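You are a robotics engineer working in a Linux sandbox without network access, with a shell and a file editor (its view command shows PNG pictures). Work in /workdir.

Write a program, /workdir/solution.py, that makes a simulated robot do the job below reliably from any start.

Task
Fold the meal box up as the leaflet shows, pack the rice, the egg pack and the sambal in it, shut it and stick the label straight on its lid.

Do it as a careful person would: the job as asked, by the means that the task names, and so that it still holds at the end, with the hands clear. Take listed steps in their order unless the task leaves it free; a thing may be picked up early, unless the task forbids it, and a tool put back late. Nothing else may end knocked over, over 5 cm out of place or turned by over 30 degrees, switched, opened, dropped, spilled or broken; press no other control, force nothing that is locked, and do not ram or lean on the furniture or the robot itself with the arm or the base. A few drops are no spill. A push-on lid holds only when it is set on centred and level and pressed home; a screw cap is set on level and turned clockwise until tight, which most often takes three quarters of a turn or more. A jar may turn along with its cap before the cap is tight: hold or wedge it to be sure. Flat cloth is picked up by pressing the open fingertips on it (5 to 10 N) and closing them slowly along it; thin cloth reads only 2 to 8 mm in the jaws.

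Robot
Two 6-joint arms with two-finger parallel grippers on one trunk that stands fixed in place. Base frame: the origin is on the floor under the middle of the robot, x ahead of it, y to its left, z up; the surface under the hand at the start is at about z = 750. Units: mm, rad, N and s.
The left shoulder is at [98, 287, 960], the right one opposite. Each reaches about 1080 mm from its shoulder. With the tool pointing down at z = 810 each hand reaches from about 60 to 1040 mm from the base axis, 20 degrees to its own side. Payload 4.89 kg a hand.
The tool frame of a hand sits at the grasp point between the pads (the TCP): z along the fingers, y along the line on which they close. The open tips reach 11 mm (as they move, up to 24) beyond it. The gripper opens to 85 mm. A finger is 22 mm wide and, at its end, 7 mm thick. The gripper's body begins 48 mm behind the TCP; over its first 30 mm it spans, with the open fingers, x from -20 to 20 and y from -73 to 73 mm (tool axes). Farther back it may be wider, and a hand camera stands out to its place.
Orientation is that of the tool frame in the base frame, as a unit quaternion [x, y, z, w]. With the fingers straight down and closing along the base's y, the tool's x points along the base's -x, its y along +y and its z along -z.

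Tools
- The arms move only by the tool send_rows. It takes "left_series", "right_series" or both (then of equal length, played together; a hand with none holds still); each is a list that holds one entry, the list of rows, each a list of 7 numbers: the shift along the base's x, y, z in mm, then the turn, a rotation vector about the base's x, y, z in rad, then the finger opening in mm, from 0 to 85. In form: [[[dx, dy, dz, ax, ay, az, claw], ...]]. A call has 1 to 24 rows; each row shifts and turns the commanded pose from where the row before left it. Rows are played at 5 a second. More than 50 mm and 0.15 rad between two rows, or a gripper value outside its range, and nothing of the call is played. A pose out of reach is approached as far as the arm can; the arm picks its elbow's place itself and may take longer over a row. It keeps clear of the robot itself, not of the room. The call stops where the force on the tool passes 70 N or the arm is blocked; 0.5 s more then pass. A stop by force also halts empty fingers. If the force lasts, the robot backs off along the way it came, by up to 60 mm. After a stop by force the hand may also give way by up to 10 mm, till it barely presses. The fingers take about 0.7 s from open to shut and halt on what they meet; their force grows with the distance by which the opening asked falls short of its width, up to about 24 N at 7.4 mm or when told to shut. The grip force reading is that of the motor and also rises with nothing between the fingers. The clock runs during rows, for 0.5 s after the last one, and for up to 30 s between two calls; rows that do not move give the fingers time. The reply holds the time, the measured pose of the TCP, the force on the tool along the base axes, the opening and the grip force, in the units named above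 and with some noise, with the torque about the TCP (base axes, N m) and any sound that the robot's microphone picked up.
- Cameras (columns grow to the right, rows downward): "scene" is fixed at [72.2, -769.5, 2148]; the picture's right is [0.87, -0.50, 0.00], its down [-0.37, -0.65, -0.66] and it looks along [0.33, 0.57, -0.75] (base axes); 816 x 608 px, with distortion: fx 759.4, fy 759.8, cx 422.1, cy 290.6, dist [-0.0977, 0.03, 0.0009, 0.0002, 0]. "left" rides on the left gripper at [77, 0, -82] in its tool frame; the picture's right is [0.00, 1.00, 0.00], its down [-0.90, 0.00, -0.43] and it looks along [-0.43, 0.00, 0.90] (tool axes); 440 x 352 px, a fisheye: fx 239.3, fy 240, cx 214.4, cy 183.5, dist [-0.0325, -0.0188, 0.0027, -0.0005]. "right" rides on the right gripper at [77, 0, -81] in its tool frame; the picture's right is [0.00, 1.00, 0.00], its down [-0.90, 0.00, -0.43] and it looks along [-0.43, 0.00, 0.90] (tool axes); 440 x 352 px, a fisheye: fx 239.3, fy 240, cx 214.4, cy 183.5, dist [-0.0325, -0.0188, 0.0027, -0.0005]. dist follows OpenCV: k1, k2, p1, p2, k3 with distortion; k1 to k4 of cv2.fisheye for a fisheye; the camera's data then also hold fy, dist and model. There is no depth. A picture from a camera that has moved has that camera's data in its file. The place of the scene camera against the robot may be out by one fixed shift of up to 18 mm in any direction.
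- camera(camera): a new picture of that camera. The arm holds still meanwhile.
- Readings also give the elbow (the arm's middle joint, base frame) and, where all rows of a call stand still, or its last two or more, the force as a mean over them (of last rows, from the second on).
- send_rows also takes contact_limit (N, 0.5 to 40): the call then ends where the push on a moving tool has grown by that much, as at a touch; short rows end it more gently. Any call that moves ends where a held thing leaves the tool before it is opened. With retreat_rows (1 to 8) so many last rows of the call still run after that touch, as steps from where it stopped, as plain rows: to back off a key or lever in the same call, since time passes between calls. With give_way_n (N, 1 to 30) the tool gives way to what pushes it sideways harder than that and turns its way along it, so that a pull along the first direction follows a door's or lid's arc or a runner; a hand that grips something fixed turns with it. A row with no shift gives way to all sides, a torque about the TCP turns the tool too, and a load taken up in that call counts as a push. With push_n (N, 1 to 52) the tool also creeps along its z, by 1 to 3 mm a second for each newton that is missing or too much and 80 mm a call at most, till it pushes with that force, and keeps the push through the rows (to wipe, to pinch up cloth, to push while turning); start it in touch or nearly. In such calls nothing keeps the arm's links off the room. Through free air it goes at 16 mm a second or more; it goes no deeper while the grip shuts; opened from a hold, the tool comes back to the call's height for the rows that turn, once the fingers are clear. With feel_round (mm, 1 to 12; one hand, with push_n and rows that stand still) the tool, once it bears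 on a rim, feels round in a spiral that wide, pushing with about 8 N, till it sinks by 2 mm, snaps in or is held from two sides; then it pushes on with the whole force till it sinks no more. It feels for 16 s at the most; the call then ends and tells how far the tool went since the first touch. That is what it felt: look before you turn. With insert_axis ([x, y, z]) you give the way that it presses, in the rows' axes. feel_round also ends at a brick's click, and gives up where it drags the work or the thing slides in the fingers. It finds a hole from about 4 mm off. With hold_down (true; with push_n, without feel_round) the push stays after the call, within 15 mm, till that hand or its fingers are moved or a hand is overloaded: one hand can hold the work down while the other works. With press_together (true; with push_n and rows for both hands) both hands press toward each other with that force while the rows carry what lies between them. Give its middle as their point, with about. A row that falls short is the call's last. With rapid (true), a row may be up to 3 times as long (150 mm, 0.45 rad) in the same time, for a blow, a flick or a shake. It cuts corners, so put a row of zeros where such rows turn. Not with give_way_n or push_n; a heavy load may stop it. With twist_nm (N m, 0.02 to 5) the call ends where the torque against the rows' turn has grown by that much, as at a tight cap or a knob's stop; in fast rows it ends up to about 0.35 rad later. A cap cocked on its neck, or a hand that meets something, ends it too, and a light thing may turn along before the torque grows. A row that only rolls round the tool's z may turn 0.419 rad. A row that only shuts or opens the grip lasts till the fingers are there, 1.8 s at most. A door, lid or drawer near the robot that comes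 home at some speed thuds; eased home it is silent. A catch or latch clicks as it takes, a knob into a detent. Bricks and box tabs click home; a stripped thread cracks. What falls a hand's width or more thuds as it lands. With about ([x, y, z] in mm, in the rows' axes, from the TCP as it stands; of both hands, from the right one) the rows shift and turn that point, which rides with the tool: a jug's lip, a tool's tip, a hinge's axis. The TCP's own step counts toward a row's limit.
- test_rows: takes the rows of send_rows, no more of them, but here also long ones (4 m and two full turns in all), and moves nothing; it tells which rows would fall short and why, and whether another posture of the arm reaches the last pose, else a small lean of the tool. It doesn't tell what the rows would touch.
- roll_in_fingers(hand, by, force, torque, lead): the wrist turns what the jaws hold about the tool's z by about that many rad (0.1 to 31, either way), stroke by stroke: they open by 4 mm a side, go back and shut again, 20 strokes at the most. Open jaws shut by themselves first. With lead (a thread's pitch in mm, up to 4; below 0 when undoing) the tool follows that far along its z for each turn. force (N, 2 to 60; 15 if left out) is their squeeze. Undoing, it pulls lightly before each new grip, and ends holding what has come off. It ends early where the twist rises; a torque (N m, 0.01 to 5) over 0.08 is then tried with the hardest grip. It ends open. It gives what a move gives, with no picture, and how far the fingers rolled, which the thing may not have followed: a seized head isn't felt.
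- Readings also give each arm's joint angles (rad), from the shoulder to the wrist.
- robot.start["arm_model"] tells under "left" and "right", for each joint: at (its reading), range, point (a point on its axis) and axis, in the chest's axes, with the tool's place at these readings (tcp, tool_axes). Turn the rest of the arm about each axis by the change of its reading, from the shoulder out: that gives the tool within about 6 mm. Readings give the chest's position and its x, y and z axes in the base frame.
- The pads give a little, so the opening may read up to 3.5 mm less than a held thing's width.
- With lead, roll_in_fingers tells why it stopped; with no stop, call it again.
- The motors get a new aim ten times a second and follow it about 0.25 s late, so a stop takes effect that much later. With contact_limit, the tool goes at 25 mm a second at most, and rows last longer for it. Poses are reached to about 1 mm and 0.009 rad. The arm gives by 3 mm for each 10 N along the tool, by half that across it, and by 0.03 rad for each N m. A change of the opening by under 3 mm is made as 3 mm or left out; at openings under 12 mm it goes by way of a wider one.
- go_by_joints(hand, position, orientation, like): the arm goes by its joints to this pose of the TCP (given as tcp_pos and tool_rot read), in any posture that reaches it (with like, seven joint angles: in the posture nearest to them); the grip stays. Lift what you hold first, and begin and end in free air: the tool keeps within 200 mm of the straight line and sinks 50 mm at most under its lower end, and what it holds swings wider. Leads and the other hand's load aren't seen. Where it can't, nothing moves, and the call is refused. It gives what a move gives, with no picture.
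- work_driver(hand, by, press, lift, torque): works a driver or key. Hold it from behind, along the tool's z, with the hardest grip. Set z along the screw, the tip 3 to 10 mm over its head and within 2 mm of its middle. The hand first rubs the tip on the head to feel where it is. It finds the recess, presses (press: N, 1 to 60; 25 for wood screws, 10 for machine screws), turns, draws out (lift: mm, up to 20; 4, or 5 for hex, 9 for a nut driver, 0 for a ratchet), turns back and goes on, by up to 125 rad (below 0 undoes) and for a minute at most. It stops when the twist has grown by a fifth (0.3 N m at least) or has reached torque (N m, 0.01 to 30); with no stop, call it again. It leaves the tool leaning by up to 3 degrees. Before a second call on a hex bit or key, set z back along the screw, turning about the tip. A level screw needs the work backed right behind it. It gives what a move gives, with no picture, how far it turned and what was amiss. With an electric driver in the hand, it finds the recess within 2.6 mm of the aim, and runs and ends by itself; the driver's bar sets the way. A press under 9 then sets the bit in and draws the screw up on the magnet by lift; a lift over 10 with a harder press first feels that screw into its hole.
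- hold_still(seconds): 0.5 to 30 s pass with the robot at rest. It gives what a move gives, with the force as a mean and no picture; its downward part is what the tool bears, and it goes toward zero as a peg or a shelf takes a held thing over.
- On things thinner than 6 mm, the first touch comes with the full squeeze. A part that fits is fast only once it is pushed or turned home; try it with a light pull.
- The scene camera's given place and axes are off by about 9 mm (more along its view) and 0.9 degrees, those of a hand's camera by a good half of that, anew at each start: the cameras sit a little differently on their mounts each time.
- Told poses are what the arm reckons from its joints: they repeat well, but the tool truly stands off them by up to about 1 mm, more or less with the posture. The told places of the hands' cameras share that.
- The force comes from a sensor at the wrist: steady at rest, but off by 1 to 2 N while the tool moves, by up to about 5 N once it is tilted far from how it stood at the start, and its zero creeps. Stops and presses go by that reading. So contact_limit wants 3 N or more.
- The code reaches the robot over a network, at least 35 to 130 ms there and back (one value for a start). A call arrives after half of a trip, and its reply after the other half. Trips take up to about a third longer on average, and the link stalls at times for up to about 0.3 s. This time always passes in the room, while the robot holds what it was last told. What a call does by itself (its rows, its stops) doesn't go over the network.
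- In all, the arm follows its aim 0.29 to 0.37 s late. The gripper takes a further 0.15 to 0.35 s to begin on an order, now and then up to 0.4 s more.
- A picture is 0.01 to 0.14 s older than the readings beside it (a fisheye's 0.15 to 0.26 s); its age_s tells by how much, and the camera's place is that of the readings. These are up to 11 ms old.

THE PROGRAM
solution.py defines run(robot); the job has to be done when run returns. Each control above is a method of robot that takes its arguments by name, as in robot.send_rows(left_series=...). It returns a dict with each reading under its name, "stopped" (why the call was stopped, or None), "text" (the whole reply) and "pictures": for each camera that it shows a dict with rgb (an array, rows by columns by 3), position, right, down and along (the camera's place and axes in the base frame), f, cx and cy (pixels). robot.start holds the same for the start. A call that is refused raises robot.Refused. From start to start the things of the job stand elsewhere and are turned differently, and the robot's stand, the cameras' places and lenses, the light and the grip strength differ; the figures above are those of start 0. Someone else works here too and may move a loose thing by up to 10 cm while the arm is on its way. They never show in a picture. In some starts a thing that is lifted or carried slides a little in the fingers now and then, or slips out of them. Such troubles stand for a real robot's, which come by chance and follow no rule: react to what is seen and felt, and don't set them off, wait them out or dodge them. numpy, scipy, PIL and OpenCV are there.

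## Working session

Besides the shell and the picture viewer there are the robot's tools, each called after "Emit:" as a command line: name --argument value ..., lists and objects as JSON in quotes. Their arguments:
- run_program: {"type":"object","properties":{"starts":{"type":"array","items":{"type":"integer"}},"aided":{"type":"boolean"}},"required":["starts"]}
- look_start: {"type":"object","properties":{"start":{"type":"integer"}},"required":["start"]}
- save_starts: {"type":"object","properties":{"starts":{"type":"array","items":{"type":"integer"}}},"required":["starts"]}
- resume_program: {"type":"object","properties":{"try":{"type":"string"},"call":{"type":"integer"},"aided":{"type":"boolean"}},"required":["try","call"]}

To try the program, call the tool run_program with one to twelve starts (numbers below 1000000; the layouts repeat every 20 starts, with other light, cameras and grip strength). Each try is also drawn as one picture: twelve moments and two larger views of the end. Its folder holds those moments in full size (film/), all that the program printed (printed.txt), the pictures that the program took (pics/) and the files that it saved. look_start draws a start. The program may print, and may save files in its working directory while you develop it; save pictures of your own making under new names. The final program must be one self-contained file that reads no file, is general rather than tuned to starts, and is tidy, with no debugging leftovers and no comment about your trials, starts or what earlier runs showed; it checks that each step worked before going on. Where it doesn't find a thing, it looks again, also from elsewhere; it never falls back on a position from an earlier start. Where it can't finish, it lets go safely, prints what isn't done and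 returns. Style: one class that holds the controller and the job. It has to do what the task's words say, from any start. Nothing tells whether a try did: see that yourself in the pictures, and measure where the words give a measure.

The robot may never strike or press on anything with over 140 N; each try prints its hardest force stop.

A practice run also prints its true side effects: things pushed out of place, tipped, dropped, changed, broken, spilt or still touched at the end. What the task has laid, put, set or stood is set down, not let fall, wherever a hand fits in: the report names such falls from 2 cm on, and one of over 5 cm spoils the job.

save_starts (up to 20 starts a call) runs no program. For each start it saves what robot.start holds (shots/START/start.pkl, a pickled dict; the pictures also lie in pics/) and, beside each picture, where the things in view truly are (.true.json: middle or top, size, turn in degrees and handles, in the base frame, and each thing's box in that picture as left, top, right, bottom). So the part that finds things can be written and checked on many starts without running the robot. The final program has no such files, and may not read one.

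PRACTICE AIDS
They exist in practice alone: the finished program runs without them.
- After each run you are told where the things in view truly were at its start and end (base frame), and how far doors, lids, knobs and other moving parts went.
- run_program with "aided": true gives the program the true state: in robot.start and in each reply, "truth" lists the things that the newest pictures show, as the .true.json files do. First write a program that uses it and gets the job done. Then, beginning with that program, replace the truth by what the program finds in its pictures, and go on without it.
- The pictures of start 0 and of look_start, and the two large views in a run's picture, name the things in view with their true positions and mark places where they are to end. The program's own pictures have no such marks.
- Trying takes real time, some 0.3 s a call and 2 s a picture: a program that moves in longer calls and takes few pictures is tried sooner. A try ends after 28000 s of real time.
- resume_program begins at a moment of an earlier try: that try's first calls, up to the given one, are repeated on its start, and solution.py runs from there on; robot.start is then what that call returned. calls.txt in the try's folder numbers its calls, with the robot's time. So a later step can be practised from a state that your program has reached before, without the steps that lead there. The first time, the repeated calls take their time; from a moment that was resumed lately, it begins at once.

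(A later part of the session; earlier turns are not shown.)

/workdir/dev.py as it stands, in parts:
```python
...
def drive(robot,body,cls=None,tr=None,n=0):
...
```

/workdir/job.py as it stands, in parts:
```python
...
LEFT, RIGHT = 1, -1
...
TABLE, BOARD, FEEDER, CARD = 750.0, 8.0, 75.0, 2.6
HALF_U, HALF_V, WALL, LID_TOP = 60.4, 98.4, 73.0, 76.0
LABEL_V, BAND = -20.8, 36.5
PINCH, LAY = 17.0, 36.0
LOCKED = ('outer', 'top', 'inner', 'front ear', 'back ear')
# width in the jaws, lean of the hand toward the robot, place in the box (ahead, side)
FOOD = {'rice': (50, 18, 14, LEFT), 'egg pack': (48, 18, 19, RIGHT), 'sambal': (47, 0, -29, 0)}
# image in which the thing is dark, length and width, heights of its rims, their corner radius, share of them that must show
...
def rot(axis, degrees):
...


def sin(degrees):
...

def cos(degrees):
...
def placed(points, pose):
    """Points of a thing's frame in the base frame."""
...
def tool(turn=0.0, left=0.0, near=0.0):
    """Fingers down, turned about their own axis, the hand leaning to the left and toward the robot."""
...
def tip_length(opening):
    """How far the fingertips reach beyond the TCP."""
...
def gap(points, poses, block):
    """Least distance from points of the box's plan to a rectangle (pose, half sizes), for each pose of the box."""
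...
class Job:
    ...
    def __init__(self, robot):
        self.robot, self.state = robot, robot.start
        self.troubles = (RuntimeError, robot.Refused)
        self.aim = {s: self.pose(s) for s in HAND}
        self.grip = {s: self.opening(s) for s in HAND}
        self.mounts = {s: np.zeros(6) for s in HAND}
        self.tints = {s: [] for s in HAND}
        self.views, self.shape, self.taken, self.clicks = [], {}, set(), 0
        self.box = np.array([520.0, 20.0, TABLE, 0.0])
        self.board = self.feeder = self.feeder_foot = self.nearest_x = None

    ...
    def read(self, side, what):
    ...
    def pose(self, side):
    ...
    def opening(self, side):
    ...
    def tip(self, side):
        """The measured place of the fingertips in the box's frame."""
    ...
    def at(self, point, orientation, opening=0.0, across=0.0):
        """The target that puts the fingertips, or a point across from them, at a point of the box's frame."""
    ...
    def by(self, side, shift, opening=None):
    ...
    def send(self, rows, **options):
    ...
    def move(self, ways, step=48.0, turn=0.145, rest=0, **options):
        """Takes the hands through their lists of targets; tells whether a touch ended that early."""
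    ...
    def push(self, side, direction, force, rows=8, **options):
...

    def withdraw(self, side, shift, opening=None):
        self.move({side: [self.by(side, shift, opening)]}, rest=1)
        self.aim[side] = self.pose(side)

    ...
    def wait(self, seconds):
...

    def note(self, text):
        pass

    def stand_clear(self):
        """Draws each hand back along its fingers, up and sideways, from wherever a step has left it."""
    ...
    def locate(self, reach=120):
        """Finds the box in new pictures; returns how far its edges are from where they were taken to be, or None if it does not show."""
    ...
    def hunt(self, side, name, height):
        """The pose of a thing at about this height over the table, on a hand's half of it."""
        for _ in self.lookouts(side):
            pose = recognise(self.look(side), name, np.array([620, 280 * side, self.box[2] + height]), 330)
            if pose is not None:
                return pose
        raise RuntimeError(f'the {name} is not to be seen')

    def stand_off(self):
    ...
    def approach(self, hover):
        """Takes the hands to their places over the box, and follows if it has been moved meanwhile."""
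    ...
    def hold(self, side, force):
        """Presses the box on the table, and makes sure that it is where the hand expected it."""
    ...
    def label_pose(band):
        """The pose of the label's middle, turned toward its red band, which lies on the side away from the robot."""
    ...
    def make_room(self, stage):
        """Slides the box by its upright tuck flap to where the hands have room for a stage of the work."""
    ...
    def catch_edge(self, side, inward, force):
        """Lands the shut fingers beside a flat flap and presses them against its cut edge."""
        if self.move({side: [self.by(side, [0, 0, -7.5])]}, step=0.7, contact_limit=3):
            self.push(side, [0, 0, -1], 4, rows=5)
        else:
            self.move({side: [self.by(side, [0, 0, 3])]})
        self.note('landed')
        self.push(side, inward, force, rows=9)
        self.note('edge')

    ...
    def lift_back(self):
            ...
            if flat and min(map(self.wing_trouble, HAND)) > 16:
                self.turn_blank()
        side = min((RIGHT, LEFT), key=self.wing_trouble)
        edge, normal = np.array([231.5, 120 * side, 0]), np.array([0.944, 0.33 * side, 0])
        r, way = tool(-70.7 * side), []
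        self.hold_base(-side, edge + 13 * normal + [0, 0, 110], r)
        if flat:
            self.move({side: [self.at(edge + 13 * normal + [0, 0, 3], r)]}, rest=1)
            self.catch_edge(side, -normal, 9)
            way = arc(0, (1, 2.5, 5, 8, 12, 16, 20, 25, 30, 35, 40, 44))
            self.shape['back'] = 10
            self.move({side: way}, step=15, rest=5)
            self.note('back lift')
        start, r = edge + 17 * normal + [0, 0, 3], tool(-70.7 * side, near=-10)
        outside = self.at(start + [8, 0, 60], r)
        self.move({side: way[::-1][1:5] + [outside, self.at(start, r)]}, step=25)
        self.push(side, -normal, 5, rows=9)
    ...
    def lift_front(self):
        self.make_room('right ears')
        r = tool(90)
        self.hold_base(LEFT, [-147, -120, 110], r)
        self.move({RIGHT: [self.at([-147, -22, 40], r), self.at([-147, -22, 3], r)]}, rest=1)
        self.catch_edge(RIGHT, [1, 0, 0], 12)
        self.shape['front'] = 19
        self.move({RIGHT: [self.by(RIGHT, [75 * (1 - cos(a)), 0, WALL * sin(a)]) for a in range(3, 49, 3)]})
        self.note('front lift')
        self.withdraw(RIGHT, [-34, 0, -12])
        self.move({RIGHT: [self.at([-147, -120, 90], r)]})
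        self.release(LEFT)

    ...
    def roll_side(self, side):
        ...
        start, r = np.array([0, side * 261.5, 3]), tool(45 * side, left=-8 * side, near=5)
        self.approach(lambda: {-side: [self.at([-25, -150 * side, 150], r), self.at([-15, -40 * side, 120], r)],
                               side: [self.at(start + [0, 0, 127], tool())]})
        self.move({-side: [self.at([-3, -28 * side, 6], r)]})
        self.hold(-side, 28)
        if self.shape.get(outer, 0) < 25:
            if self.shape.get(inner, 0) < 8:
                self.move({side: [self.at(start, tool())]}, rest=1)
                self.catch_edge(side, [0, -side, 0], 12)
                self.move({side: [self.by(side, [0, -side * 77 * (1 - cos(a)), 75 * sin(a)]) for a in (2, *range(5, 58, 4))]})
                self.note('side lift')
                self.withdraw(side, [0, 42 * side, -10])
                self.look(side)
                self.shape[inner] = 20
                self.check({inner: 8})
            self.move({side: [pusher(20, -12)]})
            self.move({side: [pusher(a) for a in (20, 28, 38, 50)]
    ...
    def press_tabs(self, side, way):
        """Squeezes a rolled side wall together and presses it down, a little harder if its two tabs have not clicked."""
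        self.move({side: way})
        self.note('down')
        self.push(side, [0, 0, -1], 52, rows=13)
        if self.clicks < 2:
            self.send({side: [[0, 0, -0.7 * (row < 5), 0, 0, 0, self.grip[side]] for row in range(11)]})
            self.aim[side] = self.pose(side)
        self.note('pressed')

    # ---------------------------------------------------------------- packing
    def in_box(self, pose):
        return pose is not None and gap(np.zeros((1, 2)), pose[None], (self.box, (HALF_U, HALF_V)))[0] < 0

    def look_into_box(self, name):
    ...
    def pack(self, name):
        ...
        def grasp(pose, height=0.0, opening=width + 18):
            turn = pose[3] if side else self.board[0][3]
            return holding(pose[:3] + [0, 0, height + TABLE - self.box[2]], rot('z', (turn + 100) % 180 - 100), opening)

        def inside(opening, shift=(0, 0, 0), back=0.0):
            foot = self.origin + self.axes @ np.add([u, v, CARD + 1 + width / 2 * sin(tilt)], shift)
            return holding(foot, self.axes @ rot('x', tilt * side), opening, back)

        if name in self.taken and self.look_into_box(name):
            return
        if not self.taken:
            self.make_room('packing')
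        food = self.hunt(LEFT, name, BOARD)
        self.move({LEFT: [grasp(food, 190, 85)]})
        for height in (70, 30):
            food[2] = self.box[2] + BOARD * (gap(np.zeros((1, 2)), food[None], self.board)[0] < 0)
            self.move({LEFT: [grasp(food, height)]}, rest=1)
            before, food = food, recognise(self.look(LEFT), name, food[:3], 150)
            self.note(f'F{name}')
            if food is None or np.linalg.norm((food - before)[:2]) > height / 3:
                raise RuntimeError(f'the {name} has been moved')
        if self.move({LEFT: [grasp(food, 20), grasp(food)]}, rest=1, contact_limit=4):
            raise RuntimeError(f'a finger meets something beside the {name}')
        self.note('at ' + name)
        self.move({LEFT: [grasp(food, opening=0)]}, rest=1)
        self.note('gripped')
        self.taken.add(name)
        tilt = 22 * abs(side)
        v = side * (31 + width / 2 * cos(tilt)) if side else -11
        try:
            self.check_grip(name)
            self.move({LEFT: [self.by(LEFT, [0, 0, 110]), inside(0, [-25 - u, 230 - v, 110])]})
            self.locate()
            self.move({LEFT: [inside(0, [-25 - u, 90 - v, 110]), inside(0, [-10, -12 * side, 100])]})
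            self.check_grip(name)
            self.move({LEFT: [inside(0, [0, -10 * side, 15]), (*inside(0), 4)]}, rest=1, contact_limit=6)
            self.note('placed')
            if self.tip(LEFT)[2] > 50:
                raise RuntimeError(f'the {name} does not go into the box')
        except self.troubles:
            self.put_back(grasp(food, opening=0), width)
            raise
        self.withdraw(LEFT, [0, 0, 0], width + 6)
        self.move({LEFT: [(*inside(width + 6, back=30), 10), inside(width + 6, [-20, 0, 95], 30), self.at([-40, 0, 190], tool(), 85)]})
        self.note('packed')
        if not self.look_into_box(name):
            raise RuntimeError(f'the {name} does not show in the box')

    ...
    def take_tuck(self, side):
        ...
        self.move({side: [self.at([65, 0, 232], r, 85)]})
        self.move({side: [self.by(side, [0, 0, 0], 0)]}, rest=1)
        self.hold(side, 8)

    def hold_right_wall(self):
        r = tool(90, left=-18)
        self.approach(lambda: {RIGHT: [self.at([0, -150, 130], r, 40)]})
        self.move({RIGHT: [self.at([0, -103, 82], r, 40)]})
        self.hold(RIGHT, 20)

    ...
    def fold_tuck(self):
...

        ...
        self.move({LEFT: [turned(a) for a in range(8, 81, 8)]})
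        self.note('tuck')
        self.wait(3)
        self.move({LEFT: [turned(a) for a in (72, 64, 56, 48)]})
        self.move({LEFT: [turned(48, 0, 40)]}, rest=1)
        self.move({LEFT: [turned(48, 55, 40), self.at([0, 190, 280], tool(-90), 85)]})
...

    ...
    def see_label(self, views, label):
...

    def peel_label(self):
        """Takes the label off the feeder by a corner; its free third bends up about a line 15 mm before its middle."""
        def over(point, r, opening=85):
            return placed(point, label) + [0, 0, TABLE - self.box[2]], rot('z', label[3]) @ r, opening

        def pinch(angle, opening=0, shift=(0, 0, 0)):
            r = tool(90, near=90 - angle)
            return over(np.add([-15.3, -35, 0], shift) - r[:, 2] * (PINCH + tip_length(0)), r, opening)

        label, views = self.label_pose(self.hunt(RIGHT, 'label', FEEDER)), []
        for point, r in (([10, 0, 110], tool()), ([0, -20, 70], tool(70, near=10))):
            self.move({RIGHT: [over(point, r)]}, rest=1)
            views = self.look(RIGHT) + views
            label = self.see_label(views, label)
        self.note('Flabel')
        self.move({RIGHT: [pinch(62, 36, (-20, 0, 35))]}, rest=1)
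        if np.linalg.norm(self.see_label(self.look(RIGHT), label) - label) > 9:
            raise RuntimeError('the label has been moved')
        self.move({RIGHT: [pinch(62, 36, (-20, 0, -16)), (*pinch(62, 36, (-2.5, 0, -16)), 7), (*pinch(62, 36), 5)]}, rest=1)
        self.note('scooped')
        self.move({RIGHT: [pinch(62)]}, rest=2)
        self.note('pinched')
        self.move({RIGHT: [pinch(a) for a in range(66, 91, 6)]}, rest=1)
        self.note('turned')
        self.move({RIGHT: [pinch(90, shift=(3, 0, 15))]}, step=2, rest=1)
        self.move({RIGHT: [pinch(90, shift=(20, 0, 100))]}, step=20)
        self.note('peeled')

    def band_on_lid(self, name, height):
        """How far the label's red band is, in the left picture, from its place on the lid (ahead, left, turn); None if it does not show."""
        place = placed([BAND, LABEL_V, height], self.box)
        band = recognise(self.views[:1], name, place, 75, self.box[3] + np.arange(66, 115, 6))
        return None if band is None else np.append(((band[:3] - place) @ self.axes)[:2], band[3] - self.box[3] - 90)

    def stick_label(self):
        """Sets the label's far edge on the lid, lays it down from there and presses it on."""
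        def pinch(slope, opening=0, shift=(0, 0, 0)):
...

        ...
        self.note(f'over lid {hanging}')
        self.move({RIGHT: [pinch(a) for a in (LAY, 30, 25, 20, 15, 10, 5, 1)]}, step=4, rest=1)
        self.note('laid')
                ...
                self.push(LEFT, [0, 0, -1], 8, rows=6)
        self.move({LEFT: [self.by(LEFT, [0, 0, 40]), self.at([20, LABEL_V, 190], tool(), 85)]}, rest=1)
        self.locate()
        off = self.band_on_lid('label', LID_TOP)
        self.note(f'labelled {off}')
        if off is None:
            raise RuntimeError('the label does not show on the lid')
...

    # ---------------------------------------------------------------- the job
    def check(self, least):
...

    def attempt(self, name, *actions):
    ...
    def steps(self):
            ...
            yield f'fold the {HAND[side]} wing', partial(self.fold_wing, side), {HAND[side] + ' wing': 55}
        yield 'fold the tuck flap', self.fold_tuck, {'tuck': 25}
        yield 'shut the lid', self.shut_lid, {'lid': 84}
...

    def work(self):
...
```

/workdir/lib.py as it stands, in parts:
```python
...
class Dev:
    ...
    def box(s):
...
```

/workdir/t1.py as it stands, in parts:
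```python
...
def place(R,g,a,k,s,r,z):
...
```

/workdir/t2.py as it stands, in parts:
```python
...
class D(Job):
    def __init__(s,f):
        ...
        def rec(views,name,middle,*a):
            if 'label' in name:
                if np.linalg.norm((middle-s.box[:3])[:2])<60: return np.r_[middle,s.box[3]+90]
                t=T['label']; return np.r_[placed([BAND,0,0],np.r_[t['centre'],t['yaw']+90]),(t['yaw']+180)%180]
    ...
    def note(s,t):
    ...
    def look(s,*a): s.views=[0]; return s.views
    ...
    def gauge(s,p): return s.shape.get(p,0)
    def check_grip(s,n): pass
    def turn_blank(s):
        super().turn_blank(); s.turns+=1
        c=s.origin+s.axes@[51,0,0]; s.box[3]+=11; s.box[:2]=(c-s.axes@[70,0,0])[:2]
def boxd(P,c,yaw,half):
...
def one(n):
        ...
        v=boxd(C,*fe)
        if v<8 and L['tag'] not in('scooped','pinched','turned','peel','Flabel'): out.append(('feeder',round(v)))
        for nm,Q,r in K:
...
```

Emit:
run_program --starts '[31,51,27,39]' --aided true

```text
start 31: the program ran to its end; ended at 26 s after 14 calls; force stops 0; side effects: meal label feed is still touched; meal label is still touched; picture: runs/062_start31/film.png
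truly, at the start (base frame, mm): meal box middle [505.0, -77.0, 751.0], turned -127.0 degrees; rice middle [556.0, 254.0, 768.0], turned 48.0 degrees; meal box inside top [508.0, -80.0, 753.0], turned -127.0 degrees; egg pack middle [492.0, 311.0, 768.0], turned 48.0 degrees; sambal middle [432.0, 364.0, 767.0], turned 48.0 degrees; label middle [624.0, -431.0, 825.0], turned -84.0 degrees; meal box back wall middle [583.0, -135.0, 751.0], turned to -0.0 degrees (shut 90.0, open 0.0); meal board middle [489.0, 314.0, 765.0], turned 48.0 degrees; meal box right back ear middle [509.0, -232.0, 751.0], turned to 0.0 degrees (shut 90.0, open 0.0); meal box right outer wall middle [424.0, -186.0, 751.0], turned to -0.0 degrees (shut 90.0, open 0.0); meal box lid middle [659.0, -192.0, 751.0], turned to -0.0 degrees (shut 90.0, open 0.0); meal box right lid wing middle [591.0, -284.0, 751.0], turned to 0.0 degrees (shut 90.0, open 0.0); meal box right wall top middle [400.0, -218.0, 751.0], turned to 0.0 degrees (shut 90.0, open 0.0); meal box left inner wall middle [633.0, 94.0, 751.0], turned to 0.0 degrees (shut 90.0, open 0.0); meal box left back ear middle [655.0, -36.0, 751.0], turned to 0.0 degrees (shut 90.0, open 0.0); meal box front wall middle [427.0, -20.0, 751.0], turned to 0.0 degrees (shut 90.0, open 0.0)
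truly, at the end (base frame, mm): meal box middle [505.0, -77.0, 751.0], turned -127.0 degrees; rice middle [556.0, 254.0, 768.0], turned 48.0 degrees; meal box inside top [508.0, -80.0, 753.0], turned -127.0 degrees; egg pack middle [492.0, 311.0, 768.0], turned 48.0 degrees; sambal middle [432.0, 364.0, 767.0], turned 48.0 degrees; label middle [622.0, -431.0, 841.0], turned -84.0 degrees; label feeder middle [661.0, -427.0, 787.0], turned -84.0 degrees; meal box right lid wing middle [591.0, -284.0, 751.0], turned to 0.0 degrees (shut 90.0, open 0.0); meal box tuck flap middle [733.0, -247.0, 751.0], turned to -0.0 degrees (shut 90.0, open 0.0); meal box lid middle [659.0, -192.0, 751.0], turned to -0.0 degrees (shut 90.0, open 0.0); meal box right back ear middle [509.0, -232.0, 751.0], turned to 0.0 degrees (shut 90.0, open 0.0); meal box back wall middle [583.0, -135.0, 751.0], turned to -0.0 degrees (shut 90.0, open 0.0); meal box left lid wing middle [727.0, -100.0, 751.0], turned to 0.0 degrees (shut 90.0, open 0.0); folded yellow t-shirt middle [592.0, -780.0, 781.0], turned -89.0 degrees; folded yellow t-shirt middle [595.0, -776.0, 760.0], turned -91.0 degrees; meal box right inner wall middle [377.0, -249.0, 751.0], turned to 0.0 degrees (shut 90.0, open 0.0)
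truly, parts that move: meal box back wall turns from 90 (shut) to 0 (open) degrees: -0 at the start, -0 to -0 on the way, -0 at the end; meal box right back ear turns from 90 (shut) to 0 (open) degrees: 0 at the start, 0 to 0 on the way, 0 at the end; meal box right outer wall turns from 90 (shut) to 0 (open) degrees: -0 at the start, -0 to -0 on the way, -0 at the end; meal box lid turns from 90 (shut) to 0 (open) degrees: -0 at the start, -0 to -0 on the way, -0 at the end; meal box right lid wing turns from 90 (shut) to 0 (open) degrees: 0 at the start, 0 to 0 on the way, 0 at the end; meal box right wall top turns from 90 (shut) to 0 (open) degrees: 0 at the start, 0 to 0 on the way, 0 at the end; meal box left inner wall turns from 90 (shut) to 0 (open) degrees: 0 at the start, 0 to 0 on the way, 0 at the end; meal box left back ear turns from 90 (shut) to 0 (open) degrees: 0 at the start, 0 to 0 on the way, 0 at the end
last: end real 51

start 51: the program ran to its end; ended at 27 s after 15 calls; force stops 0; side effects: meal label feed is still touched; meal label is still touched; picture: runs/062_start51/film.png
truly, at the start (base frame, mm): meal box middle [505.0, -77.0, 751.0], turned -127.0 degrees; rice middle [556.0, 254.0, 768.0], turned 48.0 degrees; meal box inside top [508.0, -80.0, 753.0], turned -127.0 degrees; egg pack middle [492.0, 311.0, 768.0], turned 48.0 degrees; sambal middle [432.0, 364.0, 767.0], turned 48.0 degrees; label middle [624.0, -431.0, 825.0], turned -84.0 degrees; meal box right lid wing middle [591.0, -284.0, 751.0], turned to 0.0 degrees (shut 90.0, open 0.0); meal box lid middle [659.0, -192.0, 751.0], turned to -0.0 degrees (shut 90.0, open 0.0); meal box tuck flap middle [733.0, -247.0, 751.0], turned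 to -0.0 degrees (shut 90.0, open 0.0); label feeder middle [661.0, -427.0, 787.0], turned -84.0 degrees; meal box back wall middle [583.0, -135.0, 751.0], turned to -0.0 degrees (shut 90.0, open 0.0); meal box right back ear middle [509.0, -232.0, 751.0], turned to 0.0 degrees (shut 90.0, open 0.0); meal box left lid wing middle [727.0, -100.0, 751.0], turned to 0.0 degrees (shut 90.0, open 0.0); meal board middle [489.0, 314.0, 765.0], turned 48.0 degrees; meal box left front ear middle [501.0, 78.0, 751.0], turned to -0.0 degrees (shut 90.0, open 0.0); meal box left back ear middle [655.0, -36.0, 751.0], turned to 0.0 degrees (shut 90.0, open 0.0)
truly, at the end (base frame, mm): meal box middle [505.0, -77.0, 751.0], turned -127.0 degrees; rice middle [556.0, 254.0, 768.0], turned 48.0 degrees; meal box inside top [508.0, -80.0, 753.0], turned -127.0 degrees; egg pack middle [492.0, 311.0, 768.0], turned 48.0 degrees; sambal middle [432.0, 364.0, 767.0], turned 48.0 degrees; label middle [624.0, -430.0, 841.0], turned -84.0 degrees; label feeder middle [661.0, -427.0, 787.0], turned -84.0 degrees; meal box right lid wing middle [591.0, -284.0, 751.0], turned to 0.0 degrees (shut 90.0, open 0.0); meal box tuck flap middle [733.0, -247.0, 751.0], turned to -0.0 degrees (shut 90.0, open 0.0); meal box lid middle [659.0, -192.0, 751.0], turned to -0.0 degrees (shut 90.0, open 0.0); meal box right back ear middle [509.0, -232.0, 751.0], turned to 0.0 degrees (shut 90.0, open 0.0); meal box back wall middle [583.0, -135.0, 751.0], turned to -0.0 degrees (shut 90.0, open 0.0); meal box left lid wing middle [727.0, -100.0, 751.0], turned to 0.0 degrees (shut 90.0, open 0.0); folded yellow t-shirt middle [592.0, -780.0, 781.0], turned -89.0 degrees; folded yellow t-shirt middle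 [595.0, -776.0, 760.0], turned -91.0 degrees; meal box right inner wall middle [377.0, -249.0, 751.0], turned to 0.0 degrees (shut 90.0, open 0.0)
truly, parts that move: meal box right lid wing turns from 90 (shut) to 0 (open) degrees: 0 at the start, 0 to 0 on the way, 0 at the end; meal box lid turns from 90 (shut) to 0 (open) degrees: -0 at the start, -0 to -0 on the way, -0 at the end; meal box tuck flap turns from 90 (shut) to 0 (open) degrees: -0 at the start, -0 to -0 on the way, -0 at the end; meal box back wall turns from 90 (shut) to 0 (open) degrees: -0 at the start, -0 to -0 on the way, -0 at the end; meal box right back ear turns from 90 (shut) to 0 (open) degrees: 0 at the start, 0 to 0 on the way, 0 at the end; meal box left lid wing turns from 90 (shut) to 0 (open) degrees: 0 at the start, 0 to 0 on the way, 0 at the end; meal box left front ear turns from 90 (shut) to 0 (open) degrees: -0 at the start, -0 to -0 on the way, -0 at the end; meal box left back ear turns from 90 (shut) to 0 (open) degrees: 0 at the start, 0 to 0 on the way, 0 at the end
last: end real 58

start 27: the program ran to its end; ended at 27 s after 14 calls; force stops 0; side effects: meal label feed is still touched; meal label is still touched; picture: runs/062_start27/film.png
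truly, at the start (base frame, mm): meal box middle [376.0, -76.0, 751.0], turned -86.0 degrees; rice middle [647.0, 336.0, 768.0], turned 163.0 degrees; meal box inside top [380.0, -76.0, 753.0], turned -86.0 degrees; egg pack middle [622.0, 255.0, 768.0], turned 163.0 degrees; sambal middle [598.0, 179.0, 767.0], turned 163.0 degrees; label middle [530.0, -462.0, 825.0], turned -79.0 degrees; meal box right back ear middle [480.0, -191.0, 751.0], turned to 0.0 degrees (shut 90.0, open 0.0); meal box right lid wing middle [576.0, -177.0, 751.0], turned to 0.0 degrees (shut 90.0, open 0.0); meal board middle [620.0, 250.0, 765.0], turned 163.0 degrees; label feeder middle [567.0, -455.0, 787.0], turned -79.0 degrees; meal box right inner wall middle [390.0, -290.0, 751.0], turned to 0.0 degrees (shut 90.0, open 0.0); meal box right wall top middle [388.0, -250.0, 751.0], turned to 0.0 degrees (shut 90.0, open 0.0); meal box right outer wall middle [385.0, -211.0, 751.0], turned to -0.0 degrees (shut 90.0, open 0.0); meal box back wall middle [473.0, -70.0, 751.0], turned to -0.0 degrees (shut 90.0, open 0.0); meal box lid middle [568.0, -63.0, 751.0], turned to -0.0 degrees (shut 90.0, open 0.0); meal box tuck flap middle [660.0, -57.0, 751.0], turned to -0.0 degrees (shut 90.0, open 0.0)
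truly, at the end (base frame, mm): meal box middle [376.0, -76.0, 751.0], turned -86.0 degrees; rice middle [647.0, 336.0, 768.0], turned 163.0 degrees; meal box inside top [380.0, -76.0, 753.0], turned -86.0 degrees; egg pack middle [622.0, 255.0, 768.0], turned 163.0 degrees; sambal middle [598.0, 179.0, 767.0], turned 163.0 degrees; label middle [530.0, -460.0, 840.0], turned -79.0 degrees; label feeder middle [567.0, -455.0, 787.0], turned -79.0 degrees; meal box right inner wall middle [390.0, -290.0, 751.0], turned to 0.0 degrees (shut 90.0, open 0.0); meal box right lid wing middle [576.0, -177.0, 751.0], turned to 0.0 degrees (shut 90.0, open 0.0); meal box right back ear middle [480.0, -191.0, 751.0], turned to 0.0 degrees (shut 90.0, open 0.0); meal box right wall top middle [388.0, -250.0, 751.0], turned to 0.0 degrees (shut 90.0, open 0.0); meal box right outer wall middle [385.0, -211.0, 751.0], turned to -0.0 degrees (shut 90.0, open 0.0); folded yellow t-shirt middle [542.0, -830.0, 781.0], turned -89.0 degrees; folded yellow t-shirt middle [545.0, -826.0, 760.0], turned -91.0 degrees; meal box lid middle [568.0, -63.0, 751.0], turned to -0.0 degrees (shut 90.0, open 0.0); meal box right front ear middle [289.0, -204.0, 751.0], turned to -0.0 degrees (shut 90.0, open 0.0)
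truly, parts that move: meal box right back ear turns from 90 (shut) to 0 (open) degrees: 0 at the start, 0 to 0 on the way, 0 at the end; meal box right lid wing turns from 90 (shut) to 0 (open) degrees: 0 at the start, 0 to 0 on the way, 0 at the end; meal box right inner wall turns from 90 (shut) to 0 (open) degrees: 0 at the start, 0 to 0 on the way, 0 at the end; meal box right wall top turns from 90 (shut) to 0 (open) degrees: 0 at the start, 0 to 0 on the way, 0 at the end; meal box right outer wall turns from 90 (shut) to 0 (open) degrees: -0 at the start, -0 to -0 on the way, -0 at the end; meal box back wall turns from 90 (shut) to 0 (open) degrees: -0 at the start, -0 to -0 on the way, -0 at the end; meal box lid turns from 90 (shut) to 0 (open) degrees: -0 at the start, -0 to -0 on the way, -0 at the end; meal box tuck flap turns from 90 (shut) to 0 (open) degrees: -0 at the start, -0 to -0 on the way, -0 at the end
last: end real 55

start 39: the program ran to its end; ended at 26 s after 13 calls; force stops 0; side effects: meal label feed is still touched; meal label is still touched; picture: runs/062_start39/film.png
truly, at the start (base frame, mm): meal box middle [464.0, -44.0, 751.0], turned -54.0 degrees; rice middle [730.0, 308.0, 768.0], turned 96.0 degrees; meal box inside top [467.0, -41.0, 753.0], turned -54.0 degrees; egg pack middle [645.0, 298.0, 768.0], turned 96.0 degrees; sambal middle [566.0, 289.0, 767.0], turned 96.0 degrees; label middle [548.0, -435.0, 825.0], turned -88.0 degrees; meal box right outer wall middle [543.0, -154.0, 751.0], turned to -0.0 degrees (shut 90.0, open 0.0); meal box right wall top middle [566.0, -186.0, 751.0], turned to 0.0 degrees (shut 90.0, open 0.0); meal box right inner wall middle [589.0, -218.0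, 751.0], turned to 0.0 degrees (shut 90.0, open 0.0); meal box right front ear middle [457.0, -199.0, 751.0], turned to -0.0 degrees (shut 90.0, open 0.0); meal box right back ear middle [613.0, -88.0, 751.0], turned to 0.0 degrees (shut 90.0, open 0.0); meal board middle [640.0, 298.0, 765.0], turned 96.0 degrees; meal box front wall middle [385.0, -100.0, 751.0], turned to 0.0 degrees (shut 90.0, open 0.0); meal box back wall middle [543.0, 13.0, 751.0], turned to -0.0 degrees (shut 90.0, open 0.0); label feeder middle [585.0, -434.0, 787.0], turned -88.0 degrees; meal box right lid wing middle [687.0, -25.0, 751.0], turned to 0.0 degrees (shut 90.0, open 0.0)
truly, at the end (base frame, mm): meal box middle [464.0, -44.0, 751.0], turned -54.0 degrees; rice middle [730.0, 308.0, 768.0], turned 96.0 degrees; meal box inside top [467.0, -41.0, 753.0], turned -54.0 degrees; egg pack middle [645.0, 298.0, 768.0], turned 96.0 degrees; sambal middle [566.0, 289.0, 767.0], turned 96.0 degrees; label middle [548.0, -435.0, 840.0], turned -88.0 degrees; label feeder middle [585.0, -434.0, 787.0], turned -88.0 degrees; meal box right inner wall middle [589.0, -218.0, 751.0], turned to 0.0 degrees (shut 90.0, open 0.0); meal box right wall top middle [566.0, -186.0, 751.0], turned to 0.0 degrees (shut 90.0, open 0.0); meal box right front ear middle [457.0, -199.0, 751.0], turned to -0.0 degrees (shut 90.0, open 0.0); meal box right outer wall middle [543.0, -154.0, 751.0], turned to -0.0 degrees (shut 90.0, open 0.0); meal box right back ear middle [613.0, -88.0, 751.0], turned to 0.0 degrees (shut 90.0, open 0.0); folded yellow t-shirt middle [595.0, -826.0, 760.0], turned -91.0 degrees; meal box front wall middle [385.0, -100.0, 751.0], turned to 0.0 degrees (shut 90.0, open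 0.0); meal box right lid wing middle [687.0, -25.0, 751.0], turned to 0.0 degrees (shut 90.0, open 0.0); meal box back wall middle [543.0, 13.0, 751.0], turned to -0.0 degrees (shut 90.0, open 0.0)
truly, parts that move: meal box right outer wall turns from 90 (shut) to 0 (open) degrees: -0 at the start, -0 to -0 on the way, -0 at the end; meal box right wall top turns from 90 (shut) to 0 (open) degrees: 0 at the start, 0 to 0 on the way, 0 at the end; meal box right inner wall turns from 90 (shut) to 0 (open) degrees: 0 at the start, 0 to 0 on the way, 0 at the end; meal box right front ear turns from 90 (shut) to 0 (open) degrees: -0 at the start, -0 to -0 on the way, -0 at the end; meal box right back ear turns from 90 (shut) to 0 (open) degrees: 0 at the start, 0 to 0 on the way, 0 at the end; meal box front wall turns from 90 (shut) to 0 (open) degrees: 0 at the start, 0 to 0 on the way, 0 at the end; meal box back wall turns from 90 (shut) to 0 (open) degrees: -0 at the start, -0 to -0 on the way, -0 at the end; meal box right lid wing turns from 90 (shut) to 0 (open) degrees: 0 at the start, 0 to 0 on the way, 0 at the end
last: end real 52
```

```bash
cd /workdir; for d in runs/062_*; do echo $d; grep -v "^end" $d/log.txt; done
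```

```text
runs/062_start27
variant /workdir/runs/062_start27
pinched tip[-25.2 -34.9 19.8] F[0.7 0.4 1.3] T[1.6 -0.1 -0.9] L[-2. 0. 30.] lab[0. 2. 13.] 0 feed[0. 0. 0.] 0
 1 tip[-25.8 -34.9 19.8] F[2.6 1.5 -0.2] T[1.4 -1.3 -1.] L[-2. 0. 30.] lab[0. 2. 13.] 0 feed[0. 0. 0.] 0
 2 tip[-25.4 -34.4 20.1] F[4.2 -0.8 -2.6] T[0.8 -1. -1.9] L[-2. 1. 31.] lab[0. 2. 14.] 0 feed[0. 0. 0.] 0
 3 tip[-25.7 -34.1 21.8] F[3.3 0.1 -0.3] T[1.7 -1.1 -1.] L[-2. 0. 30.] lab[0. 2. 15.] 3 feed[0. 0. 0.] 0
 4 tip[-26.2 -33.7 23.] F[4. 0.6 -0.5] T[2. -1.4 -1.1] L[-3. 1. 30.] lab[0. 2. 15.] 5 feed[0. 0. 0.] 0
free True
runs/062_start31
variant /workdir/runs/062_start31
pinched tip[-24.7 -35.1 19.] F[4.3 0.8 0.3] T[0.1 -0.6 -0.3] L[-1. 3. 30.] lab[0. 0. 13.] 0 feed[0. 0. 0.] 0
 1 tip[-24.8 -35. 19.] F[6.7 0.9 0.5] T[0.3 -0.9 0.1] L[-1. 3. 30.] lab[0. 1. 13.] 0 feed[0. 0. 0.] 0
 2 tip[-24.6 -34.6 19.3] F[7.9 1.2 -2.3] T[0.5 -1.4 0.1] L[-2. 4. 30.] lab[0. 1. 14.] 0 feed[0. 0. 0.] 0
 3 tip[-24.6 -34.4 19.4] F[7. 0.4 -1.6] T[0.3 -1.1 0.] L[-1. 3. 30.] lab[0. 1. 14.] 0 feed[0. 0. 0.] 0
 4 tip[-27. -34.3 23.3] F[0.4 -0.6 0.4] T[0.8 0.3 0.6] L[-1. 3. 30.] lab[-2. 0. 16.] 7 feed[0. 0. 0.] 0
free True
runs/062_start39
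variant /workdir/runs/062_start39
pinched tip[-25.2 -35. 18.7] F[2. 0.5 -0.4] T[2.3 -1.8 -0.1] L[-2. 2. 30.] lab[0. 0. 13.] 0 feed[0. 0. 0.] 0
 1 tip[-25.2 -34.8 19.] F[1.8 -1.4 -0.3] T[0.8 -1.9 0.] L[-2. 2. 31.] lab[0. 0. 13.] 0 feed[0. 0. 0.] 0
 2 tip[-25.4 -34.5 18.9] F[4. -0.7 -1.6] T[1.3 -2.8 0.7] L[-3. 3. 30.] lab[0. 0. 14.] 0 feed[0. 0. 0.] 0
 3 tip[-25.7 -34.1 21.8] F[3. 1.8 -1.3] T[3.1 -3.4 0.9] L[-2. 2. 31.] lab[0. 0. 15.] 5 feed[0. 0. 0.] 0
free True
runs/062_start51
variant /workdir/runs/062_start51
pinched tip[-25.3 -35.1 18.4] F[2.1 1.1 -0.3] T[-0.4 -2.1 -0.7] L[-3. 2. 30.] lab[0. 0. 13.] 0 feed[0. 0. 0.] 0
 1 tip[-25.4 -34.8 18.6] F[2.9 1.2 -0.8] T[-0.3 -1.6 -0.5] L[-3. 3. 30.] lab[0. 1. 13.] 0 feed[0. 0. 0.] 0
 2 tip[-25.6 -34.4 19.1] F[3.4 0.8 -3.1] T[-0.5 -2.1 -0.3] L[-3. 3. 30.] lab[0. 1. 14.] 0 feed[0. 0. 0.] 0
 3 tip[-25.8 -34.4 21.] F[4. 2.2 -0.6] T[-0. -2. -1.2] L[-3. 2. 30.] lab[0. 1. 15.] 3 feed[0. 0. 0.] 0
 4 tip[-26. -34.1 21.8] F[2.8 1.6 -0.7] T[-0.1 -1.6 -0.6] L[-3. 3. 30.] lab[0. 1. 15.] 4 feed[0. 0. 0.] 0
 5 tip[-25.7 -34. 23.2] F[3.9 1.5 -1.1] T[0.5 -3.2 -0.9] L[-3. 2. 30.] lab[0. 1. 16.] 6 feed[0. 0. 0.] 0
free True
```

```bash
cd /workdir; python - <<'E'
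s=open('job.py').read()
def rep(a,b,n=1):
    global s
    assert s.count(a)==n,(a,s.count(a))
    s=s.replace(a,b)
rep("PINCH, LAY = 17.0, 36.0","PINCH, LAY = 22.0, 36.0")
rep("""FOOD = {'rice': (50, 18, 14, LEFT), 'egg pack': (48, 18, 19, RIGHT), 'sambal': (47, 0, -29, 0)}""",
    """FOOD = {'rice': (50, 18, 17.5, LEFT), 'egg pack': (48, 18, 22.5, RIGHT), 'sambal': (47, 0, -29, 0)}""")
rep("self.views, self.shape, self.taken, self.clicks = [], {}, set(), 0","self.views, self.shape, self.taken, self.laid, self.clicks = [], {}, set(), set(), 0")
rep('''    def withdraw(self, side, shift, opening=None):''','''    def lean_on(self, side, direction, force, zero=0.0):
        """Moves a hand on step by step till it presses with this force; no step is long enough to overshoot it."""
        way = self.axes @ direction
        stiffness = np.interp(abs(way @ self.aim[side][1][:, 2]), [0, 1], [6.7, 3.8])
        for _ in range(12):
            missing = force + (self.read(side, 'force') - zero) @ way
            if missing < 1 + force / 20:
                return
            self.move({side: [self.by(side, np.multiply(direction, missing / stiffness))]}, step=1.5, rest=2)

    def withdraw(self, side, shift, opening=None):''')
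rep('''        if self.move({side: [self.by(side, [0, 0, -7.5])]}, step=0.7, contact_limit=3):''','''        zero = self.read(side, 'force')
        if self.move({side: [self.by(side, [0, 0, -7.5])]}, step=0.7, contact_limit=3):''')
rep("        self.push(side, inward, force, rows=9)\n","        self.lean_on(side, inward, force, zero)\n")
rep("self.catch_edge(side, -normal, 9)","self.catch_edge(side, -normal, 11)")
rep("self.catch_edge(RIGHT, [1, 0, 0], 12)","self.catch_edge(RIGHT, [1, 0, 0], 15)")
rep("self.catch_edge(side, [0, -side, 0], 12)","self.catch_edge(side, [0, -side, 0], 15)")
rep('''        self.move({side: way})
        self.note('down')
        self.push(side, [0, 0, -1], 52, rows=13)
        if self.clicks < 2:
            self.send({side: [[0, 0, -0.7 * (row < 5), 0, 0, 0, self.grip[side]] for row in range(11)]})
            self.aim[side] = self.pose(side)
''','''        self.move({side: way}, rest=2)
        self.note('down')
        self.lean_on(side, [0, 0, -1], 56)
        if self.clicks < 2:
            self.lean_on(side, [0, 0, -1], 64)
        self.wait(1)
''')
rep('''            if pose is not None:
                return pose
        raise RuntimeError(f'the {name} is not to be seen')
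''','''            if pose is not None and not self.in_box(pose, 25):
                return pose
        raise RuntimeError(f'the {name} is not to be seen')
''')
rep('''    def in_box(self, pose):
        return pose is not None and gap(np.zeros((1, 2)), pose[None], (self.box, (HALF_U, HALF_V)))[0] < 0
''','''    def in_box(self, pose, margin=0.0):
        return pose is not None and gap(np.zeros((1, 2)), pose[None], (self.box, (HALF_U, HALF_V)))[0] < margin
''')
rep('''        if name in self.taken and self.look_into_box(name):
            return
        if not self.taken:
            self.make_room('packing')
        food = self.hunt(LEFT, name, BOARD)
''','''        if name in self.taken and self.look_into_box(name):
            return
        if name in self.laid and not self.attempt(name, partial(self.hunt, LEFT, name, BOARD)):
            print(f'The {name} was set down in the box and shows nowhere else.')
            return
        if not self.taken:
            self.make_room('packing')
        food = self.hunt(LEFT, name, BOARD)
''')
rep("v = side * (31 + width / 2 * cos(tilt)) if side else -11","v = side * (31 + width / 2 * cos(tilt)) if side else -6")
rep('''            self.move({LEFT: [inside(0, [0, -10 * side, 15]), (*inside(0), 4)]}, rest=1, contact_limit=6)
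            self.note('placed')
            if self.tip(LEFT)[2] > 50:
''','''            for attempt, shift in enumerate(((0, 0), (-4 if side else -1.5, 4), (0, -8))):
                if attempt:
                    self.move({LEFT: [self.by(LEFT, [0, 0, 10])]})
                u, v = u + shift[0], v + shift[1]
                above = inside(0, [-3 * abs(side), -10 * side, 15 if side else 27])
                self.move({LEFT: [above, (*inside(0), 4)]}, rest=1, contact_limit=6)
                self.note('placed')
                if self.pose(LEFT)[0][2] < inside(0)[0][2] + 8:
                    break
            if self.tip(LEFT)[2] > 50:
''')
rep('''        self.withdraw(LEFT, [0, 0, 0], width + 6)
''','''        self.laid.add(name)
        self.withdraw(LEFT, [0, 0, 0], width + 6)
''')
rep('''        self.move({side: [self.by(side, [0, 0, 0], 0)]}, rest=1)
        self.hold(side, 8)
''','''        self.move({side: [self.by(side, [0, 0, 0], 0)]}, rest=1)
        self.hold(side, 8)
        self.check_tuck(side)

    def check_tuck(self, side):
        if self.opening(side) < 1.2:
            raise RuntimeError('the tuck flap is not between the fingers')
''')
rep('''        self.note('tuck')
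        self.wait(3)
''','''        self.note('tuck')
        self.wait(3)
        self.check_tuck(LEFT)
''')
rep("yield 'fold the tuck flap', self.fold_tuck, {'tuck': 25}","yield 'fold the tuck flap', self.fold_tuck, {}")
a=s.index("    def peel_label(self):"); b=s.index("    def band_on_lid")
s=s[:a]+'''    def peel_label(self):
        """Scoops up the label's free third, which bends about a line 15 mm before its middle, and peels from the right corner."""
        def over(point, r, opening=85):
            return placed(point, label) + [0, 0, TABLE - self.box[2]], rot('z', label[3]) @ r, opening

        def pinch(shift=(0, 0, 0), opening=0, roll=0.0):
            r = rot('x', -roll) @ tool(90, near=28)
            corner = np.add([-15.3, 40 - 75 * cos(roll), 75 * sin(roll)], shift)
            return over(corner - r[:, 2] * (PINCH - opening / 7 + tip_length(0)), r, opening)

        label, views = self.label_pose(self.hunt(RIGHT, 'label', FEEDER)), []
        for point, r in (([10, 0, 110], tool()), ([0, -20, 70], tool(70, near=10))):
            self.move({RIGHT: [over(point, r)]}, rest=1)
            views = self.look(RIGHT) + views
            label = self.see_label(views, label)
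        self.note('Flabel')
        self.move({RIGHT: [pinch((-20, 0, 35), 36)]}, rest=1)
        if np.linalg.norm(self.see_label(self.look(RIGHT), label) - label) > 9:
            raise RuntimeError('the label has been moved')
        self.move({RIGHT: [pinch((-20, 0, -16), 36), (*pinch((-2.5, 0, -16), 36), 7), (*pinch(opening=36), 5)]}, rest=1)
        self.note('scooped')
        self.move({RIGHT: [pinch(opening=16)]})
        self.move({RIGHT: [pinch()]}, rest=2)
        self.note('pinched')
        self.taken.add('label')
        for most in (6, 10, -6):
            self.move({RIGHT: [pinch(roll=a) for a in np.linspace(0, most, 9)]}, rest=1)
            self.note('twisted')
            if not self.move({RIGHT: [pinch((4, 0, 25))]}, step=3, contact_limit=7):
                self.move({RIGHT: [pinch((20, 0, 105))]}, step=20)
                self.note('peeled')
                return
        self.move({RIGHT: [pinch(), pinch(opening=20)]}, rest=2)
        raise RuntimeError('the label does not come off the feeder')

'''+s[b:]
a=s.index("    def stick_label(self):"); b=s.index("        self.move({RIGHT: [pinch(a) for a in (LAY, 30")
s=s[:a]+'''    def label_shows(self):
        """Tells whether the label lies on the lid, and prints how well."""
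        self.move({LEFT: [self.by(LEFT, [0, 0, 40]), self.at([20, LABEL_V, 190], tool(), 85)]}, rest=1)
        self.locate()
        off = self.band_on_lid('label', LID_TOP)
        self.note(f'labelled {off}')
        if off is not None:
            print(f'The label lies {np.hypot(*off[:2]):.0f} mm and {abs(off[2]):.1f} degrees from its place.')
        return off is not None

    def stick_label(self):
        """Sets the label's far edge on the lid, lays it down from there and presses it on."""
        def pinch(slope, opening=0, shift=(0, 0, 0)):
            r, turn = tool(90, near=90 - LAY), rot('z', 2.5 - error[2])
            corner = np.add([46 - 61.3 * cos(slope), -35, 61.3 * sin(slope)], shift) - PINCH * r[:, 2]
            p, r, _ = self.at([BAND - 1 - error[0], LABEL_V + 3 - error[1], LID_TOP] + turn @ (corner - [BAND, 0, 0]), turn @ r)
            return p, r, opening

        if 'label' in self.taken and self.label_shows():
            return
        self.peel_label()
        r, error = tool(-90, left=15), np.zeros(3)
        self.move({RIGHT: [pinch(LAY, shift=(0, -60, 60))]})
        self.approach(lambda: {RIGHT: [pinch(LAY, shift=(0, 0, 25))], LEFT: [self.at([50, 20, 190], r, 85)]})
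        hanging = self.band_on_lid('hanging label', LID_TOP + 18)
        self.note(f'over lid {hanging}')
        if hanging is not None:
            error = np.clip((hanging - HANGING) * [1, 0.5, 1], [-10, -5, -6], [10, 5, 6])
        self.move({RIGHT: [pinch(LAY, shift=(0, 0, 25))]}, rest=1)
        self.note(f"corrected {error} {self.look(LEFT) and self.band_on_lid('hanging label', LID_TOP + 18)}")
'''+s[b:]
a=s.index("        self.move({LEFT: [self.by(LEFT, [0, 0, 40]), self.at([20, LABEL_V, 190], tool(), 85)]}, rest=1)\n        self.locate()\n        off = self.band_on_lid('label', LID_TOP)\n        self.note(f'labelled {off}')\n        if off is None"); b=s.index("    # ---------------------------------------------------------------- the job")
s=s[:a]+'''        if not self.label_shows():
            raise RuntimeError('the label does not show on the lid')

'''+s[b:]
rep("PINCH, LAY = 22.0, 36.0\n","PINCH, LAY = 22.0, 36.0\n# where the red band shows (ahead, left, turn) while the label hangs true over the lid\nHANGING = (-9.0, 3.0, 4.0)\n")
open('job.py','w').write(s)
E
cat > build.py <<'E'
import re,ast,sys
s=open('/workdir/job.py').read()
s=s.replace("    def note(self, text):\n        pass\n\n","")
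s=re.sub(r"^ *self\.note\(.*\)\n","",s,flags=re.M)
ast.parse(s); assert 'note' not in s
open(sys.argv[1] if len(sys.argv)>1 else '/workdir/solution.py','w').write(s)
print(len(s.split('\n')),'lines; long:',[i+1 for i,l in enumerate(s.split('\n')) if len(l)>130])
E
python build.py v/built.py; python -m pyflakes v/built.py 2>&1 | head; grep -n "self.note('down')\|s.clicks" t2.py
```

```text
1267 lines; long: [48, 50, 150, 153, 199, 220, 240, 292, 309, 390, 467, 561, 601, 632, 659, 679, 691, 760, 769, 832, 880, 900, 923, 925, 930, 934, 1019, 1113, 1116, 1164, 1205, 1246]
python3.13: No module named pyflakes
22:        if t=='down': s.clicks=2
```

```bash
cd /workdir; python - <<'E'
s=open('job.py').read()
s=s.replace("for most in (6, 10, -6):","for most in (6, 10):")
open('job.py','w').write(s)
s=open('t2.py').read()
s=s.replace("    def check_grip(s,n): pass\n","    def check_grip(s,n): pass\n    def check_tuck(s,n): pass\n    def lean_on(s,side,d,f,z=0): s.move({side:[s.by(side,np.multiply(d,3 if d[2] else 7))]})\n")
s=s.replace("if np.linalg.norm((middle-s.box[:3])[:2])<60: return np.r_[middle,s.box[3]+90]","if np.linalg.norm((middle-s.box[:3])[:2])<60: return np.r_[middle,s.box[3]+90] if name=='label' else None")
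s=s.replace("('scooped','pinched','turned','peel','Flabel')","('scooped','pinched','twisted','peel','Flabel')")
open('t2.py','w').write(s)
E
OMP_NUM_THREADS=1 python t2.py 2>&1 | cut -c1-250
cat > solution.py <<'E'
import sys
sys.path.insert(0,'/workdir')
from dev import *
def run(robot): drive(robot,lambda d:d.work())
E
cp job.py job_063.py
```

```text
0 t=555 calls=278 turns=0 [[510, 20, -15]]
    
1 t=581 calls=292 turns=0 [[520, -20, -30], [510, -20, -5], [520, -40, -10]]
    
2 t=568 calls=285 turns=0 [[491, 40, -10], [521, 10, -5]]
    ear held>r:elbow -2.67
3 t=579 calls=291 turns=1 [[617, 60, -25], [617, 50, -10]]
    held>r:feeder 8; landed>r:feeder 8; back lift>r:feeder 8; edge again>r:feeder 8
4 t=556 calls=278 turns=0 [[544, 60, 0]]
    ear held>l:elbow -2.67; side lift>l:board 8
5 t=555 calls=278 turns=0 [[580, 50, 0]]
    
6 t=590 calls=299 turns=0 [[507, 20, 25], [497, -20, -30], [517, 10, 25], [567, 30, 15]]
    side lift>l:elbow -2.68; Flabel>r:elbow -2.74; Flabel>r:limit2 0.12; scooped>r:elbow -2.68; pinched>r:elbow -2.68
7 t=593 calls=299 turns=0 [[511, -70, 25], [501, -150, -25], [491, -70, 15], [501, -50, -10]]
    
8 t=577 calls=292 turns=0 [[500, 50, -10], [520, 20, -5], [510, 20, -5]]
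    
9 t=567 calls=285 turns=0 [[616, -20, -5], [546, -20, 0]]
    
10 t=569 calls=285 turns=0 [[543, 70, 0], [523, 40, -5]]
    
11 t=608 calls=311 turns=2 [[480, -100, 15], [500, -90, 10], [510, -100, -5], [510, -110, 0]]
    held>r:elbow -2.67; ear held>r:elbow -2.69; out>r:elbow -2.68
12 t=567 calls=285 turns=0 [[510, 70, -5], [540, 40, 0]]
    
13 t=581 calls=292 turns=0 [[489, 60, -25], [509, 50, -10], [519, 40, -5]]
    side lift>l:board 8
14 t=568 calls=285 turns=0 [[521, 10, 10], [521, -40, 0]]
    
15 t=558 calls=278 turns=0 [[531, 40, 0]]
    ear held>l:elbow -2.69
16 t=567 calls=285 turns=0 [[627, -60, -20], [617, -20, 0]]
    side lift>r:feeder 4
17 t=565 calls=285 turns=0 [[514, 30, 5], [514, 10, -5]]
    
18 t=577 calls=292 turns=0 [[676, -50, 15], [576, -60, -5], [596, -60, -10]]
    
19 t=583 calls=292 turns=0 [[609, -60, 10], [519, -70, -10], [519, -10, 0]]
    side lift>l:board 8; side lift>r:feeder 7
The label lies 0 mm and 0.0 degrees from its place.
The box is packed, shut and labelled.
The label lies 0 mm and 0.0 degrees from its place.
The box is packed, shut and labelled.
The label lies 0 mm and 0.0 degrees from its place.
The box is packed, shut and labelled.
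The label lies 0 mm and 0.0 degrees from its place.
The box is packed, shut and labelled.
The label lies 0 mm and 0.0 degrees from its place.
The box is packed, shut and labelled.
The label lies 0 mm and 0.0 degrees from its place.
The box is packed, shut and labelled.
The label lies 0 mm and 0.0 degrees from its place.
The box is packed, shut and labelled.
The label lies 0 mm and 0.0 degrees from its place.
The box is packed, shut and labelled.
The label lies 0 mm and 0.0 degrees from its place.
The box is packed, shut and labelled.
The label lies 0 mm and 0.0 degrees from its place.
The box is packed, shut and labelled.
The label lies 0 mm and 0.0 degrees from its place.
The box is packed, shut and labelled.
The label lies 0 mm and 0.0 degrees from its place.
The box is packed, shut and labelled.
The label lies 0 mm and 0.0 degrees from its place.
The box is packed, shut and labelled.
The label lies 0 mm and 0.0 degrees from its place.
The box is packed, shut and labelled.
The label lies 0 mm and 0.0 degrees from its place.
The box is packed, shut and labelled.
The label lies 0 mm and 0.0 degrees from its place.
The box is packed, shut and labelled.
The label lies 0 mm and 0.0 degrees from its place.
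The box is packed, shut and labelled.
The label lies 0 mm and 0.0 degrees from its place.
The box is packed, shut and labelled.
The label lies 0 mm and 0.0 degrees from its place.
The box is packed, shut and labelled.
The label lies 0 mm and 0.0 degrees from its place.
The box is packed, shut and labelled.
```

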